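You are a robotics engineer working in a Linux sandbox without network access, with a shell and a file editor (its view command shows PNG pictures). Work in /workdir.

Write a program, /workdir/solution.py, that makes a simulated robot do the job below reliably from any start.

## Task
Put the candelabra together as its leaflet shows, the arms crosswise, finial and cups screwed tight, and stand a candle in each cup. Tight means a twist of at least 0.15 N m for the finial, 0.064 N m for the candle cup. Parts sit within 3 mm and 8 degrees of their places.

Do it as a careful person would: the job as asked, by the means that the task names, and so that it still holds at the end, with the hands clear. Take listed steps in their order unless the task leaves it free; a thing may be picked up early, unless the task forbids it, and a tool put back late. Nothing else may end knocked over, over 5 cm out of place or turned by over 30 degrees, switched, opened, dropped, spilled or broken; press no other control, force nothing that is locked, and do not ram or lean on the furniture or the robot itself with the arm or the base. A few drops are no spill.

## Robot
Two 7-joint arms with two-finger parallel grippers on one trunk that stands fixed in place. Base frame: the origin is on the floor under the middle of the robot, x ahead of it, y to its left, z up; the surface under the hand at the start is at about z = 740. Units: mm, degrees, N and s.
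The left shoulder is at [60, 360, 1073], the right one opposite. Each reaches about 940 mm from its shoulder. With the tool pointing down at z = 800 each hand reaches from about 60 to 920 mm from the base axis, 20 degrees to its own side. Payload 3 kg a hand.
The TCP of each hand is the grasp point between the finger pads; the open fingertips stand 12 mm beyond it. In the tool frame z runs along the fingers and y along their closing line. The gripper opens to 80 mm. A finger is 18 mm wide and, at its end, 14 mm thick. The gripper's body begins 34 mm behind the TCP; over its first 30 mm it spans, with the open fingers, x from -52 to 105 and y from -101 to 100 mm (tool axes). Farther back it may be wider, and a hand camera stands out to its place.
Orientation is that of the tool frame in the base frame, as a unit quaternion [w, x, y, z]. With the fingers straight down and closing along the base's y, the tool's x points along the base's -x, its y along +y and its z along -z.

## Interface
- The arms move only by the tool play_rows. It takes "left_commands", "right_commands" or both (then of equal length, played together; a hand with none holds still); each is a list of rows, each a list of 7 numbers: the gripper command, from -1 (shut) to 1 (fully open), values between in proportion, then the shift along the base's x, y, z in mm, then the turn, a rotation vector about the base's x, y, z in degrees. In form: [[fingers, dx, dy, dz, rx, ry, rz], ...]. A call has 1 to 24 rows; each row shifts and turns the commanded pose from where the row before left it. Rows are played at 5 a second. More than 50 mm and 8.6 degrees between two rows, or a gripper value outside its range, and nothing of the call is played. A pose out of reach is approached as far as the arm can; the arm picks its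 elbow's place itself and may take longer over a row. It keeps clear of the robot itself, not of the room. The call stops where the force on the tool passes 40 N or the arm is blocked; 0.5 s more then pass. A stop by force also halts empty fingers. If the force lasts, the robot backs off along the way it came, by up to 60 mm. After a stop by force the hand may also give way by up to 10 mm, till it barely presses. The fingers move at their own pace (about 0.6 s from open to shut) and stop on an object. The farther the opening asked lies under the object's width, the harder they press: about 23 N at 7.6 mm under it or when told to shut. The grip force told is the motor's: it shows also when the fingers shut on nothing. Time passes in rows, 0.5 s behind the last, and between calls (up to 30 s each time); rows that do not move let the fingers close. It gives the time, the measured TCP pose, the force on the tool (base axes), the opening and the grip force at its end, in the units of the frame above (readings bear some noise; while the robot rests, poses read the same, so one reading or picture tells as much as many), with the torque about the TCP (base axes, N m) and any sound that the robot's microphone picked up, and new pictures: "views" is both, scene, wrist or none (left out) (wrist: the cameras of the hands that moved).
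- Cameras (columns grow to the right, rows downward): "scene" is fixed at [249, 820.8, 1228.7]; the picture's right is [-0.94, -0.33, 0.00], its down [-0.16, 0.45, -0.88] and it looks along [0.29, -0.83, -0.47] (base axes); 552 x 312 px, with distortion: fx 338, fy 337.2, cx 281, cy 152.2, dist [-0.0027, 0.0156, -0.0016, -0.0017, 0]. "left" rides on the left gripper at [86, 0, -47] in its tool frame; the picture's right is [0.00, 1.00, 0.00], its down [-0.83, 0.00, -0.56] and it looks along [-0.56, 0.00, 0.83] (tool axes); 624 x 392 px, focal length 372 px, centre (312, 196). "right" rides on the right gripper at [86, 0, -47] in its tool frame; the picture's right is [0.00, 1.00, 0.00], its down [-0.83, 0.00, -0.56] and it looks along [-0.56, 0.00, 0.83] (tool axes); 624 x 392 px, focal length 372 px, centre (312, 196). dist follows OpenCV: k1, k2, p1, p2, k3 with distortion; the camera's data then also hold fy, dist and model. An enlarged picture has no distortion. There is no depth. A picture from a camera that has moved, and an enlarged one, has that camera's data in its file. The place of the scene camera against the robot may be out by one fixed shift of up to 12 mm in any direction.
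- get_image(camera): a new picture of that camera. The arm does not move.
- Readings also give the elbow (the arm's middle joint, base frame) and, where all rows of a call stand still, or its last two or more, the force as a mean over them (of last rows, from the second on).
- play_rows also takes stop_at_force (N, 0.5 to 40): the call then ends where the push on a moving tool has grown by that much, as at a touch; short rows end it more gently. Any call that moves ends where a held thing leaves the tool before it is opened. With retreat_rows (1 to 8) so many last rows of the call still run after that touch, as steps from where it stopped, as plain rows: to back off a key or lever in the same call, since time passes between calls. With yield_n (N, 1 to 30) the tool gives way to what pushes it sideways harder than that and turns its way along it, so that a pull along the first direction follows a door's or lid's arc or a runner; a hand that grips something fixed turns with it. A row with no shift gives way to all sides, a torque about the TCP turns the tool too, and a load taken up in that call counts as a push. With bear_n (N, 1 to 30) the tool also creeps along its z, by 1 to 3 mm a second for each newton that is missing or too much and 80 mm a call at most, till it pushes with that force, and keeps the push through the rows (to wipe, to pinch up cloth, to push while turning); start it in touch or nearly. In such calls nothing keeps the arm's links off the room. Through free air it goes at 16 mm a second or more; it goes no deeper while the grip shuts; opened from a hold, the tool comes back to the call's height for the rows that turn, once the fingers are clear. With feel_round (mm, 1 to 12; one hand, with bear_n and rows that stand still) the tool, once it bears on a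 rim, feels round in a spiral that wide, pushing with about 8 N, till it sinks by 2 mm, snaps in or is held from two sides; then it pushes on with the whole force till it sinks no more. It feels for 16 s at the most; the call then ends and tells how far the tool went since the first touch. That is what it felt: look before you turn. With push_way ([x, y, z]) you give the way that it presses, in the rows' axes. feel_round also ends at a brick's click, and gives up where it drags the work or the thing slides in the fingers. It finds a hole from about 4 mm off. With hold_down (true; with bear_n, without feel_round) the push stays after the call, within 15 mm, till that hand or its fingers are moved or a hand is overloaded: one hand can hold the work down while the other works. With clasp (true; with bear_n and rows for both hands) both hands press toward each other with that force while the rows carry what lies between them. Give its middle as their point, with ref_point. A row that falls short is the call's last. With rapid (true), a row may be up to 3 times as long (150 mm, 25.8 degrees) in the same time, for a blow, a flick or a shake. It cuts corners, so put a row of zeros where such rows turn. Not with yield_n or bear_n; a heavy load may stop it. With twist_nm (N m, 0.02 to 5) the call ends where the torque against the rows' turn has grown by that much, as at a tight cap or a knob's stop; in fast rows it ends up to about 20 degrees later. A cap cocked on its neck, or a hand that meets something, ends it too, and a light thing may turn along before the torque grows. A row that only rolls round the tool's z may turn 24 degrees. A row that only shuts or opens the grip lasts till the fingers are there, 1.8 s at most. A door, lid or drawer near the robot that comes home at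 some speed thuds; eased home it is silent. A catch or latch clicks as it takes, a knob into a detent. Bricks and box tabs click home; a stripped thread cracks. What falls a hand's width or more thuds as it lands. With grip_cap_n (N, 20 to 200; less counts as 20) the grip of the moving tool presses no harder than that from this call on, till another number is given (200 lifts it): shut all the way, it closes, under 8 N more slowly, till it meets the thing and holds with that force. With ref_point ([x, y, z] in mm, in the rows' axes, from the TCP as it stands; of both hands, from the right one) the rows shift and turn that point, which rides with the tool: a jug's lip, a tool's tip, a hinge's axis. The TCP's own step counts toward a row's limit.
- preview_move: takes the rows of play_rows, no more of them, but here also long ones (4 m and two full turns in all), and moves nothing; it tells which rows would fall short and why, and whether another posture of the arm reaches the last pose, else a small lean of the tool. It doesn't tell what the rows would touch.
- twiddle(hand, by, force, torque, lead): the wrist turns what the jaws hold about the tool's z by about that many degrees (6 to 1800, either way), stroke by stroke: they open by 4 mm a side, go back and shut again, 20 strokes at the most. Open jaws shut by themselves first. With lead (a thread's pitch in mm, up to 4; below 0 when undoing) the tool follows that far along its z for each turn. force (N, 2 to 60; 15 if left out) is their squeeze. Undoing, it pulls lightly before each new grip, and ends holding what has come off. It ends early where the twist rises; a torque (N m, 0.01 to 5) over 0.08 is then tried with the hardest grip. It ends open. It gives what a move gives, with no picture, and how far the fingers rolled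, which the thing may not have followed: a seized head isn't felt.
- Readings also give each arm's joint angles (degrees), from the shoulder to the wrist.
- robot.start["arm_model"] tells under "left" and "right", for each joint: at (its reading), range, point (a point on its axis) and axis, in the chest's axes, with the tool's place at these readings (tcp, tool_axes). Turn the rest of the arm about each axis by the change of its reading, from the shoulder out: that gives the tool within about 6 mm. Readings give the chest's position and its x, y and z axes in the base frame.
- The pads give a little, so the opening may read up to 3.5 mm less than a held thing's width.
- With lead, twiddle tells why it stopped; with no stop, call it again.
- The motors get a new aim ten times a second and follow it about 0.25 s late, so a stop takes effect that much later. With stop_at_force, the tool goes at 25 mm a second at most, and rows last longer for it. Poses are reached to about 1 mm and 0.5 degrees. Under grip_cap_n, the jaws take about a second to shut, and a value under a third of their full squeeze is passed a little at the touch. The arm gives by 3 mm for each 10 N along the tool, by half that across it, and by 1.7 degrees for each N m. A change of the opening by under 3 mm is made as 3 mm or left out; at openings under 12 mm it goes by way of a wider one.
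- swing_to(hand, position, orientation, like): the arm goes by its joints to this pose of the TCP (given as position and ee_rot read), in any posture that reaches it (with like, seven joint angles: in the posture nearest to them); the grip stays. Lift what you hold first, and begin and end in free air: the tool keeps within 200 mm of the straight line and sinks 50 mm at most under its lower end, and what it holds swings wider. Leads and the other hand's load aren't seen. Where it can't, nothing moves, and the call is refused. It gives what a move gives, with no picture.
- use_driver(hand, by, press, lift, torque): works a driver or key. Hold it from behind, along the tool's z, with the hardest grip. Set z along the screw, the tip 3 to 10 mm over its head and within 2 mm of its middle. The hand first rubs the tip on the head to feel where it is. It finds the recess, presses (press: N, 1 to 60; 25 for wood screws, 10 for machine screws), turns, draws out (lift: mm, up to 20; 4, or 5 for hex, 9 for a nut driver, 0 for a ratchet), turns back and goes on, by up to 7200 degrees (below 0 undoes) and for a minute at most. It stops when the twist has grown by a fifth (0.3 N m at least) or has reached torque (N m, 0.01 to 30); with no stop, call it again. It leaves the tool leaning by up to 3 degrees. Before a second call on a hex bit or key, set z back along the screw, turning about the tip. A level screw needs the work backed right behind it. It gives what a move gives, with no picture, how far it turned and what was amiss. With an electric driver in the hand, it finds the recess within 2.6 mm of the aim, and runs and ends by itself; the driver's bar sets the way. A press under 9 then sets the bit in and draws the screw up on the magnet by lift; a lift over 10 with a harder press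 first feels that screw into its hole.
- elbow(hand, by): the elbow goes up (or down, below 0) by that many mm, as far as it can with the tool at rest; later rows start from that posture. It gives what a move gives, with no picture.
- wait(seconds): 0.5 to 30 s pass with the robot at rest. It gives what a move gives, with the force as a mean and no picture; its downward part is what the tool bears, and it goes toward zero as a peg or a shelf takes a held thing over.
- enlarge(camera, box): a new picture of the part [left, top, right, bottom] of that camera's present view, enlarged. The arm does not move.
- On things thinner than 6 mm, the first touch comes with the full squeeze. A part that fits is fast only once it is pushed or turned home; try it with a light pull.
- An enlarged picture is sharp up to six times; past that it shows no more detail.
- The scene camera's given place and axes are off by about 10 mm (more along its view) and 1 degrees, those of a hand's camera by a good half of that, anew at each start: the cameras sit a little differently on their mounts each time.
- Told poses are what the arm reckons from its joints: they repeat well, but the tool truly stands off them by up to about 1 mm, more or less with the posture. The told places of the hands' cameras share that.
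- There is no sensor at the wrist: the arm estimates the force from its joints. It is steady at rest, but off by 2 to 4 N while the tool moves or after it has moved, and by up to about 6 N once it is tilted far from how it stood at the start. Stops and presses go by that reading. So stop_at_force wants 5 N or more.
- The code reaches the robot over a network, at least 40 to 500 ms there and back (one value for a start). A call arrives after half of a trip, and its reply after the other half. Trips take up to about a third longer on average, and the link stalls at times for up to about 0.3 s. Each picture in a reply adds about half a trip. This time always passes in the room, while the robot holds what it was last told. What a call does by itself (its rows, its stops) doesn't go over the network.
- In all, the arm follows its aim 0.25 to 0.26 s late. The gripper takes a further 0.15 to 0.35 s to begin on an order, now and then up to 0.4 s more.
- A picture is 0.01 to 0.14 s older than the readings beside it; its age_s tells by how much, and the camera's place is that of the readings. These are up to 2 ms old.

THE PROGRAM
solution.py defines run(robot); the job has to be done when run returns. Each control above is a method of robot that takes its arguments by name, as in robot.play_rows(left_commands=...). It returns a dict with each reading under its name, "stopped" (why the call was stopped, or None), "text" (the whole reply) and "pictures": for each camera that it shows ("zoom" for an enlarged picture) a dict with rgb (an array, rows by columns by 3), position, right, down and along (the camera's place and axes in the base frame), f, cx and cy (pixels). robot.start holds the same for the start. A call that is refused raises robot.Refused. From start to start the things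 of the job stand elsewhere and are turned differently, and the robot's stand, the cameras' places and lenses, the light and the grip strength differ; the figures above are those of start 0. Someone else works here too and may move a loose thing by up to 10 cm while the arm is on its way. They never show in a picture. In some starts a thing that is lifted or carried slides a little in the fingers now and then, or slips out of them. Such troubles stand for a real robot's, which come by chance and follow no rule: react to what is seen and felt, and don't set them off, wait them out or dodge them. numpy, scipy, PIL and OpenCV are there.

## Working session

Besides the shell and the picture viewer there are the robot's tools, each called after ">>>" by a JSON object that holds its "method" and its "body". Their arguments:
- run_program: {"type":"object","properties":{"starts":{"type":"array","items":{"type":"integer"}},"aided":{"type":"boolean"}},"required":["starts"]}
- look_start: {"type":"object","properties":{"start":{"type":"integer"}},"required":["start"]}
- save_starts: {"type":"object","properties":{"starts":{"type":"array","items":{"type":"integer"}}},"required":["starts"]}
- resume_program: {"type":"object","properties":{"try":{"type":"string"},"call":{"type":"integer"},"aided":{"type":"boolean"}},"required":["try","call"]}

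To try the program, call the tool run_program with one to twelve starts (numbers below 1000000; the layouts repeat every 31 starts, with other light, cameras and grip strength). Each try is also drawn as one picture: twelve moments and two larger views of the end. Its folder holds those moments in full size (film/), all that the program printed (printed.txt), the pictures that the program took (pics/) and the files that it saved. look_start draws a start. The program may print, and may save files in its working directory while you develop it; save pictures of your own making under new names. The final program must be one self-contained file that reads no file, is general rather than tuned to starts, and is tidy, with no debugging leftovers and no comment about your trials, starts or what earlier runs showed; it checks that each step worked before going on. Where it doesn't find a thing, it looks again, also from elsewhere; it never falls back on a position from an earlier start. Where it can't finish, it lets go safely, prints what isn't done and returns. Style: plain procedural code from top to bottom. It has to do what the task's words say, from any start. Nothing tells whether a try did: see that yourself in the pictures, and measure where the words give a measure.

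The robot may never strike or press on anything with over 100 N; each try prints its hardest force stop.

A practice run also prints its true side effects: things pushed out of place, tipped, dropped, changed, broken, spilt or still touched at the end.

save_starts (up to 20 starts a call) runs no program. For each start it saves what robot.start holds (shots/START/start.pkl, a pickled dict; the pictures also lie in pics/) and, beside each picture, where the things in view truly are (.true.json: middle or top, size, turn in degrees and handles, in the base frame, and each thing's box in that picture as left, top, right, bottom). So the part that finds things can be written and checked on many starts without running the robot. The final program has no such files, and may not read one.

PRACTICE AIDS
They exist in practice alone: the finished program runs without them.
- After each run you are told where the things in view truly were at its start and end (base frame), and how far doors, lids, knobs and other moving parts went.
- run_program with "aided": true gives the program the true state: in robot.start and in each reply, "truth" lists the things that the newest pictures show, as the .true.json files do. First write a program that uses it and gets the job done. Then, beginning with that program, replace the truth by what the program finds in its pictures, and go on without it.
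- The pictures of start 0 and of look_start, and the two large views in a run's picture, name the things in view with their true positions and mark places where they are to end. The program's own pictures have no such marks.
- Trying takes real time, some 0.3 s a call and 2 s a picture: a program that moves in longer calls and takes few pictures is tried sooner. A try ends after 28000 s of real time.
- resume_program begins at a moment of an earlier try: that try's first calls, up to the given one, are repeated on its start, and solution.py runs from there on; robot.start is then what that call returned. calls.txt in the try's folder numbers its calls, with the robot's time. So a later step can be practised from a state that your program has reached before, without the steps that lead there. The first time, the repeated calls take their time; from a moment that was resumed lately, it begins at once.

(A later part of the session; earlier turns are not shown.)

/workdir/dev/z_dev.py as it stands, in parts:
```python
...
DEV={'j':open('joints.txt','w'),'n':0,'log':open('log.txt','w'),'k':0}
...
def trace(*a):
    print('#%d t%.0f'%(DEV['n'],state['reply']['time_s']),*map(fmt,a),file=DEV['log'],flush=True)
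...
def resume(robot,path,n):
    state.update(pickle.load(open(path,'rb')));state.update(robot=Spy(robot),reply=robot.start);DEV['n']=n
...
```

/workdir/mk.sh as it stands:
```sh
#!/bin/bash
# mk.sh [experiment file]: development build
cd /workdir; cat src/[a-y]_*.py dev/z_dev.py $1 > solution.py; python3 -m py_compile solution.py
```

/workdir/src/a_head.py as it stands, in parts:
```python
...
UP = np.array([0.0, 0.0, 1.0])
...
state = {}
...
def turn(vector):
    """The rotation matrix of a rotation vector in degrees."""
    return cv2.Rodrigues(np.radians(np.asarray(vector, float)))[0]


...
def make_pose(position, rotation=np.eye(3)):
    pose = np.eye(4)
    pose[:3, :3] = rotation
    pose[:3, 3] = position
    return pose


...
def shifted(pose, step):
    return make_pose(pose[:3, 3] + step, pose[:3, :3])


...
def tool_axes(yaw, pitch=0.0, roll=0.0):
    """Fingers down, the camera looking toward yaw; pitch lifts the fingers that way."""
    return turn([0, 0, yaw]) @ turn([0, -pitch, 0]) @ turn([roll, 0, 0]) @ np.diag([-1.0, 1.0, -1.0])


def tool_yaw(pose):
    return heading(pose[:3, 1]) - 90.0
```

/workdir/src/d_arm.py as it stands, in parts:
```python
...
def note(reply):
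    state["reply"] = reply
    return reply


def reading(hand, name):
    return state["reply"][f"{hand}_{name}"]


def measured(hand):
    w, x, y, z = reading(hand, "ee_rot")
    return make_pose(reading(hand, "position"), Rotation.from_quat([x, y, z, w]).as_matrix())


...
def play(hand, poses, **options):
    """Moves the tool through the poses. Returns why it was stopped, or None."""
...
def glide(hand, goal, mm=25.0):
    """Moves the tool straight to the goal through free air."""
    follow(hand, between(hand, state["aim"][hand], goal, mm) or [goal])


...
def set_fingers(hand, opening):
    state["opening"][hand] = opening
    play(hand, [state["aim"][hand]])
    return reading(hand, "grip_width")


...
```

>>> {"method": "resume_program", "body": {"try": "runs/016_start3", "call": 354, "aided": true}}

```text
start 3: the program ran to its end; ended at 834 s after 20 calls; force stops 0; side effects: none; picture: runs/023_start3/film.png
truly, at the start (base frame, mm): candelabra foot middle [615.0, -89.0, 813.0], turned -78.0 degrees; bell cover middle [769.0, -47.0, 758.0], turned 105.0 degrees; long arm middle [463.0, 307.0, 752.0], turned -8.0 degrees; black bead middle [801.0, 225.0, 758.0], turned 67.0 degrees; short arm middle [640.0, 120.0, 751.0], turned 79.0 degrees; collar middle [432.0, 156.0, 746.0], turned -35.0 degrees; votive candle middle [410.0, -337.0, 763.0], turned -47.0 degrees; votive candle middle [558.0, -450.0, 763.0], turned 24.0 degrees; votive candle middle [463.0, -273.0, 763.0], turned 173.0 degrees; votive candle middle [606.0, -320.0, 763.0], turned -13.0 degrees; finial middle [817.0, 368.0, 753.0], turned 51.0 degrees; candle cup middle [460.0, -200.0, 759.0], turned 13.0 degrees; candle cup middle [759.0, -278.0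, 759.0], turned -90.0 degrees; candle cup middle [791.0, -472.0, 759.0], turned 13.0 degrees; candle cup middle [743.0, -198.0, 759.0], turned 77.0 degrees
truly, at the end (base frame, mm): candelabra foot middle [573.0, -65.0, 812.0], turned -100.0 degrees; bell cover middle [573.0, -65.0, 778.0], turned 100.0 degrees; long arm middle [573.0, -65.0, 808.0], turned -10.0 degrees; black bead middle [572.0, -66.0, 828.0], turned 56.0 degrees; short arm middle [573.0, -65.0, 857.0], turned 81.0 degrees; collar middle [573.0, -65.0, 866.0], turned -42.0 degrees; votive candle middle [410.0, -337.0, 763.0], turned -47.0 degrees; votive candle middle [558.0, -450.0, 763.0], turned 24.0 degrees; votive candle middle [463.0, -273.0, 763.0], turned 173.0 degrees; votive candle middle [606.0, -320.0, 763.0], turned -13.0 degrees; finial middle [573.0, -65.0, 896.0], turned -107.0 degrees; candle cup middle [671.0, -82.0, 832.0], turned 83.0 degrees; candle cup middle [584.0, -2.0, 882.0], turned 171.0 degrees; candle cup middle [474.0, -49.0, 832.0], turned -99.0 degrees; candelabra leaflet middle [952.0, -50.0, 873.0], turned -90.0 degrees
Traceback (most recent call last):
  File "solution.py", line 1478, in run
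    try: experiment(robot) if 'experiment' in globals() else _run(Spy(robot))
         ~~~~~~~~~~^^^^^^^
  File "solution.py", line 1497, in experiment
    glide(h,make_pose(centre,tool_axes(base+48)))
    ~~~~~^^^^^^^^^^^^^^^^^^^^^^^^^^^^^^^^^^^^^^^^
  File "solution.py", line 547, in glide
    follow(hand, between(hand, state["aim"][hand], goal, mm) or [goal])
    ~~~~~~^^^^^^^^^^^^^^^^^^^^^^^^^^^^^^^^^^^^^^^^^^^^^^^^^^^^^^^^^^^^^
  File "solution.py", line 540, in follow
    raise Setback(stopped)
<run_path>.Setback: out of reach
```

```bash
cd /workdir; cut -c1-250 runs/023_start3/log.txt | grep -v elbow
```

```text
#356 t810 start [581.9, -1.5, 897.8] yaw -56.46 F [-0.1, 1.0, -0.2] T 0.05 cup [583.0, -3.0, 882.0] -71.00 863.00 foot [573.0, -67.0, 812.0] -99.00
#360 t814    reply ['stopped in row 13 (right hand): the torque grew by the amount asked; the commanded pose is now the measured one']
#362 t819 stroke 0 stopped in row 13 (right hand): the torque grew by the amount asked; the commanded pose is now the measured one [583.2, -3.3, 897.7] yaw -96.32 F [1.3, 1.8, 1.1] T -0.03 cup [584.0, -2.0, 882.0] -115.00 863.00 foot [573.0, -66.0, 8
#365 t821   opened [583.2, -3.3, 897.8] yaw -96.32 F [0.4, 0.7, 1.1] T -0.02 cup [584.0, -2.0, 882.0] -115.00 863.00 foot [573.0, -66.0, 812.0] -100.00
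#368 t825    reply ['right hand out of reach, approached as far as the arm can: row 20 (row 20: joint 7 at its end (1 is at the shoulder); short by 0.0 mm and 4.0 degrees)']
#370 t831 stroke 1 out of reach [583.4, -2.8, 897.9] yaw -124.46 F [-1.7, 2.1, 2.4] T -0.11 cup [584.0, -2.0, 882.0] 171.00 863.00 foot [573.0, -65.0, 812.0] -100.00
#373 t833   opened [583.4, -2.8, 897.9] yaw -124.46 F [0.1, 0.8, 1.6] T -0.10 cup [584.0, -2.0, 882.0] 171.00 863.00 foot [573.0, -65.0, 812.0] -100.00
#374 t833    reply ['right hand out of reach, approached as far as the arm can: row 1 (row 1: joint 7 at its end (1 is at the shoulder); short by 0.0 mm and 7.0 degrees)']
```

```bash
cd /workdir; cat > dev/e15.py <<'EOF'
def experiment(robot):
    resume(robot,'/workdir/runs/016_start3/cp_354.pkl',354)
    r=state['robot'];h='right';state['held']={}
    def tl(t):
        note(r.wait(seconds=0.5))
        r.get_image(camera='scene')
        T=DEV['truth']
        cup=min([t for t in T if t['name']=='candle cup'],key=lambda t:np.hypot(*(t['centre'][:2]-measured(h)[:2,3])))
        foot=[t for t in T if 'foot' in t['name']][0]
        trace(t,'yaw %.1f'%tool_yaw(measured(h)),'T',reading(h,'ft_torque')[2],'cup',cup['centre'],cup['yaw'],'foot',foot['centre'][:2],foot['yaw'])
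    def tw(**k):
        t0=state['reply']['time_s']
        reply=note(r.twiddle(hand=h,**k));state['aim'][h]=measured(h)
        tl('tw %s dt %.0f %s'%(list(k.values()),reply['time_s']-t0,[l[-30:] for l in reply["text"].split("\n") if not l.startswith(("left_", "right_", "chest", "time","stops so"))]));return reply
    def to(yaw):
        state['opening'][h]=54
        glide(h,make_pose([583.5,-2.5,state['aim'][h][2,3]],tool_axes(yaw)))
    def roll(d,step,**k):
        a=state['aim'][h];n=int(np.ceil(abs(d)/step))
        return play(h,[make_pose(a[:3,3],turn([0,0,d*i/n])@a[:3,:3]) for i in range(1,n+1)],**k)
    set_fingers(h,54)
    a=state['aim'][h];glide(h,shifted(a,UP*70));glide(h,make_pose(state['aim'][h][:3,3],tool_axes(131)));glide(h,make_pose(a[:3,3],tool_axes(131)))
    for i in range(16):
        to(131)
        if 'stopped' in tw(by=100,lead=1,torque=0.12)['text']:break
    for back,tq in ((0,0.12),(5,0.12),(30,0.15),(60,0.2),(95,0.2),(20,0.25)):
        if back: to(40);set_fingers(h,0);roll(back,8);tl('undone %d'%back);set_fingers(h,54)
        to(131);tw(by=100,lead=1,torque=tq)
    for back,tq in ((40,0.25),(70,0.25),(20,0.25)):
        to(40);set_fingers(h,0);roll(back,8);tl('undone %d'%back);set_fingers(h,54)
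        to(131);set_fingers(h,0);s=roll(-96,4,twist_nm=tq);tl('own %s'%bool(s));set_fingers(h,54);tl('opened')
EOF
./mk.sh dev/e15.py
```

```text
(no output)
```

>>> {"method": "resume_program", "body": {"try": "runs/016_start3", "call": 354, "aided": true}}

```text
start 3: the program ran to its end; ended at 1163 s after 145 calls; force stops 0; side effects: none; picture: runs/024_start3/film.png
truly, at the start (base frame, mm): candelabra foot middle [615.0, -89.0, 813.0], turned -78.0 degrees; bell cover middle [769.0, -47.0, 758.0], turned 105.0 degrees; long arm middle [463.0, 307.0, 752.0], turned -8.0 degrees; black bead middle [801.0, 225.0, 758.0], turned 67.0 degrees; short arm middle [640.0, 120.0, 751.0], turned 79.0 degrees; collar middle [432.0, 156.0, 746.0], turned -35.0 degrees; votive candle middle [410.0, -337.0, 763.0], turned -47.0 degrees; votive candle middle [558.0, -450.0, 763.0], turned 24.0 degrees; votive candle middle [463.0, -273.0, 763.0], turned 173.0 degrees; votive candle middle [606.0, -320.0, 763.0], turned -13.0 degrees; finial middle [817.0, 368.0, 753.0], turned 51.0 degrees; candle cup middle [460.0, -200.0, 759.0], turned 13.0 degrees; candle cup middle [759.0, -278.0, 759.0], turned -90.0 degrees; candle cup middle [791.0, -472.0, 759.0], turned 13.0 degrees; candle cup middle [743.0, -198.0, 759.0], turned 77.0 degrees
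truly, at the end (base frame, mm): candelabra foot middle [561.0, -60.0, 812.0], turned -110.0 degrees; bell cover middle [562.0, -60.0, 778.0], turned 90.0 degrees; long arm middle [561.0, -60.0, 808.0], turned -20.0 degrees; black bead middle [561.0, -60.0, 828.0], turned 46.0 degrees; short arm middle [562.0, -60.0, 857.0], turned 70.0 degrees; collar middle [562.0, -60.0, 866.0], turned -53.0 degrees; votive candle middle [410.0, -337.0, 763.0], turned -47.0 degrees; votive candle middle [558.0, -450.0, 763.0], turned 24.0 degrees; votive candle middle [463.0, -273.0, 763.0], turned 173.0 degrees; finial middle [561.0, -60.0, 896.0], turned -118.0 degrees; candle cup middle [655.0, -95.0, 832.0], turned 72.0 degrees; candle cup middle [584.0, 0.0, 879.0], turned -81.0 degrees; candle cup middle [468.0, -26.0, 832.0], turned -110.0 degrees; candelabra leaflet middle [952.0, -50.0, 873.0], turned -90.0 degrees
```

```bash
cd /workdir; cut -c1-210 runs/024_start3/log.txt | grep -v elbow
```

```text
#363 t830 tw [100, 1, 0.12] dt 8 ['fingers rolled: 100.0', 'strokes: 2'] yaw 30.9 T 0.06 cup [583.0, -3.0, 882.0] -171.00 foot [573.0, -66.0] -99.00
#367 t842 tw [100, 1, 0.12] dt 8 ['fingers rolled: 100.0', 'strokes: 2'] yaw 30.9 T -0.11 cup [584.0, -2.0, 882.0] 89.00 foot [573.0, -66.0] -100.00
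#371 t855 tw [100, 1, 0.12] dt 8 ['fingers rolled: 100.0', 'strokes: 2'] yaw 31.1 T 0.09 cup [583.0, -2.0, 882.0] -13.00 foot [572.0, -66.0] -100.00
#375 t868 tw [100, 1, 0.12] dt 8 ['fingers rolled: 100.0', 'strokes: 2'] yaw 31.2 T -0.04 cup [584.0, -2.0, 881.0] -113.00 foot [572.0, -66.0] -100.00
#379 t880 tw [100, 1, 0.12] dt 8 ['fingers rolled: 100.0', 'strokes: 2'] yaw 31.1 T 0.07 cup [584.0, -2.0, 881.0] 148.00 foot [572.0, -65.0] -100.00
#383 t893 tw [100, 1, 0.12] dt 8 ['fingers rolled: 100.0', 'strokes: 2'] yaw 30.9 T 0.03 cup [584.0, -2.0, 881.0] 48.00 foot [572.0, -65.0] -100.00
#387 t906 tw [100, 1, 0.12] dt 8 ['fingers rolled: 100.0', 'strokes: 2'] yaw 31.0 T -0.06 cup [584.0, -2.0, 881.0] -52.00 foot [573.0, -65.0] -100.00
#391 t918 tw [100, 1, 0.12] dt 8 ['fingers rolled: 100.0', 'strokes: 2'] yaw 31.0 T -0.02 cup [583.0, -2.0, 880.0] -153.00 foot [572.0, -65.0] -100.00
#395 t931 tw [100, 1, 0.12] dt 8 ['fingers rolled: 100.0', 'strokes: 2'] yaw 31.0 T -0.06 cup [583.0, -1.0, 880.0] 105.00 foot [572.0, -65.0] -100.00
#399 t944 tw [100, 1, 0.12] dt 8 ['fingers rolled: 100.0', 'strokes: 2'] yaw 31.2 T -0.09 cup [583.0, -1.0, 880.0] 6.00 foot [572.0, -65.0] -100.00
#403 t964 tw [100, 1, 0.12] dt 15 ['fingers rolled: 63.0', 'strokes: 3', 't rose to the torque asked for'] yaw 50.7 T 0.04 cup [583.0, -1.0, 879.0] -69.00 foot [572.0, -64.0] -100.00
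#407 t981 tw [100, 1, 0.12] dt 13 ['fingers rolled: 2.0', 'strokes: 2', 't rose to the torque asked for'] yaw -235.7 T -0.03 cup [583.0, -1.0, 879.0] -71.00 foot [572.0, -64.0] -100.00
#412 t988 undone 5 yaw 44.9 T -0.10 cup [583.0, -1.0, 880.0] -66.00 foot [572.0, -64.0] -100.00
#417 t1007 tw [100, 1, 0.12] dt 13 ['fingers rolled: 2.0', 'strokes: 2', 't rose to the torque asked for'] yaw -236.4 T -0.04 cup [583.0, -1.0, 879.0] -71.00 foot [571.0, -64.0] -100.00
#422 t1014 undone 30 yaw 70.0 T 0.02 cup [583.0, -1.0, 880.0] -41.00 foot [571.0, -64.0] -100.00
#427 t1033 tw [100, 1, 0.15] dt 14 ['fingers rolled: 22.0', 'strokes: 2', 't rose to the torque asked for'] yaw -262.0 T 0.20 cup [584.0, 0.0, 879.0] -70.00 foot [571.0, -64.0] -101.00
#432 t1041 undone 60 yaw -260.1 T 0.08 cup [583.0, 0.0, 880.0] -11.00 foot [571.0, -63.0] -101.00
#437 t1062 tw [100, 1, 0.2] dt 16 ['fingers rolled: 70.0', 'strokes: 3', 't rose to the torque asked for'] yaw 60.5 T -0.04 cup [584.0, 1.0, 879.0] -74.00 foot [570.0, -62.0] -103.00
#442 t1069 undone 95 yaw -224.7 T -0.05 cup [582.0, 1.0, 880.0] 20.00 foot [569.0, -62.0] -102.00
#447 t1081 tw [100, 1, 0.2] dt 8 ['fingers rolled: 100.0', 'strokes: 2'] yaw 31.2 T 0.13 cup [582.0, 2.0, 879.0] -74.00 foot [568.0, -61.0] -102.00
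#452 t1086 undone 20 yaw 59.7 T -0.06 cup [584.0, 1.0, 880.0] -55.00 foot [569.0, -61.0] -103.00
#457 t1106 tw [100, 1, 0.25] dt 14 ['fingers rolled: 12.0', 'strokes: 2', 't rose to the torque asked for'] yaw -251.6 T -0.09 cup [583.0, 3.0, 879.0] -71.00 foot [569.0, -60.0] -103.00
#462 t1113 undone 40 yaw 80.1 T -0.03 cup [584.0, 2.0, 880.0] -31.00 foot [569.0, -60.0] -103.00
#466 t1119    reply ['stopped in row 12 (right hand): the torque grew by the amount asked; the commanded pose is now the measured one']
#468 t1124 own True yaw 88.9 T -0.01 cup [585.0, 1.0, 879.0] -77.00 foot [566.0, -60.0] -107.00
#471 t1126 opened yaw 88.9 T 0.00 cup [585.0, 1.0, 879.0] -77.00 foot [566.0, -60.0] -107.00
#476 t1134 undone 70 yaw -249.9 T 0.07 cup [583.0, 2.0, 880.0] -7.00 foot [565.0, -60.0] -106.00
#480 t1138    reply ['stopped in row 21 (right hand): the torque grew by the amount asked; the commanded pose is now the measured one']
#482 t1144 own True yaw 55.1 T -0.09 cup [588.0, -1.0, 879.0] -81.00 foot [564.0, -61.0] -111.00
#485 t1146 opened yaw 55.5 T -0.10 cup [588.0, -1.0, 879.0] -81.00 foot [564.0, -61.0] -111.00
#490 t1152 undone 20 yaw 60.3 T -0.01 cup [585.0, 2.0, 880.0] -59.00 foot [564.0, -59.0] -109.00
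#494 t1157    reply ['stopped in row 7 (right hand): the torque grew by the amount asked; the commanded pose is now the measured one']
#496 t1161 own True yaw -247.0 T -0.03 cup [584.0, 0.0, 879.0] -81.00 foot [561.0, -60.0] -110.00
#499 t1163 opened yaw -247.0 T -0.07 cup [584.0, 0.0, 879.0] -81.00 foot [561.0, -60.0] -110.00
```

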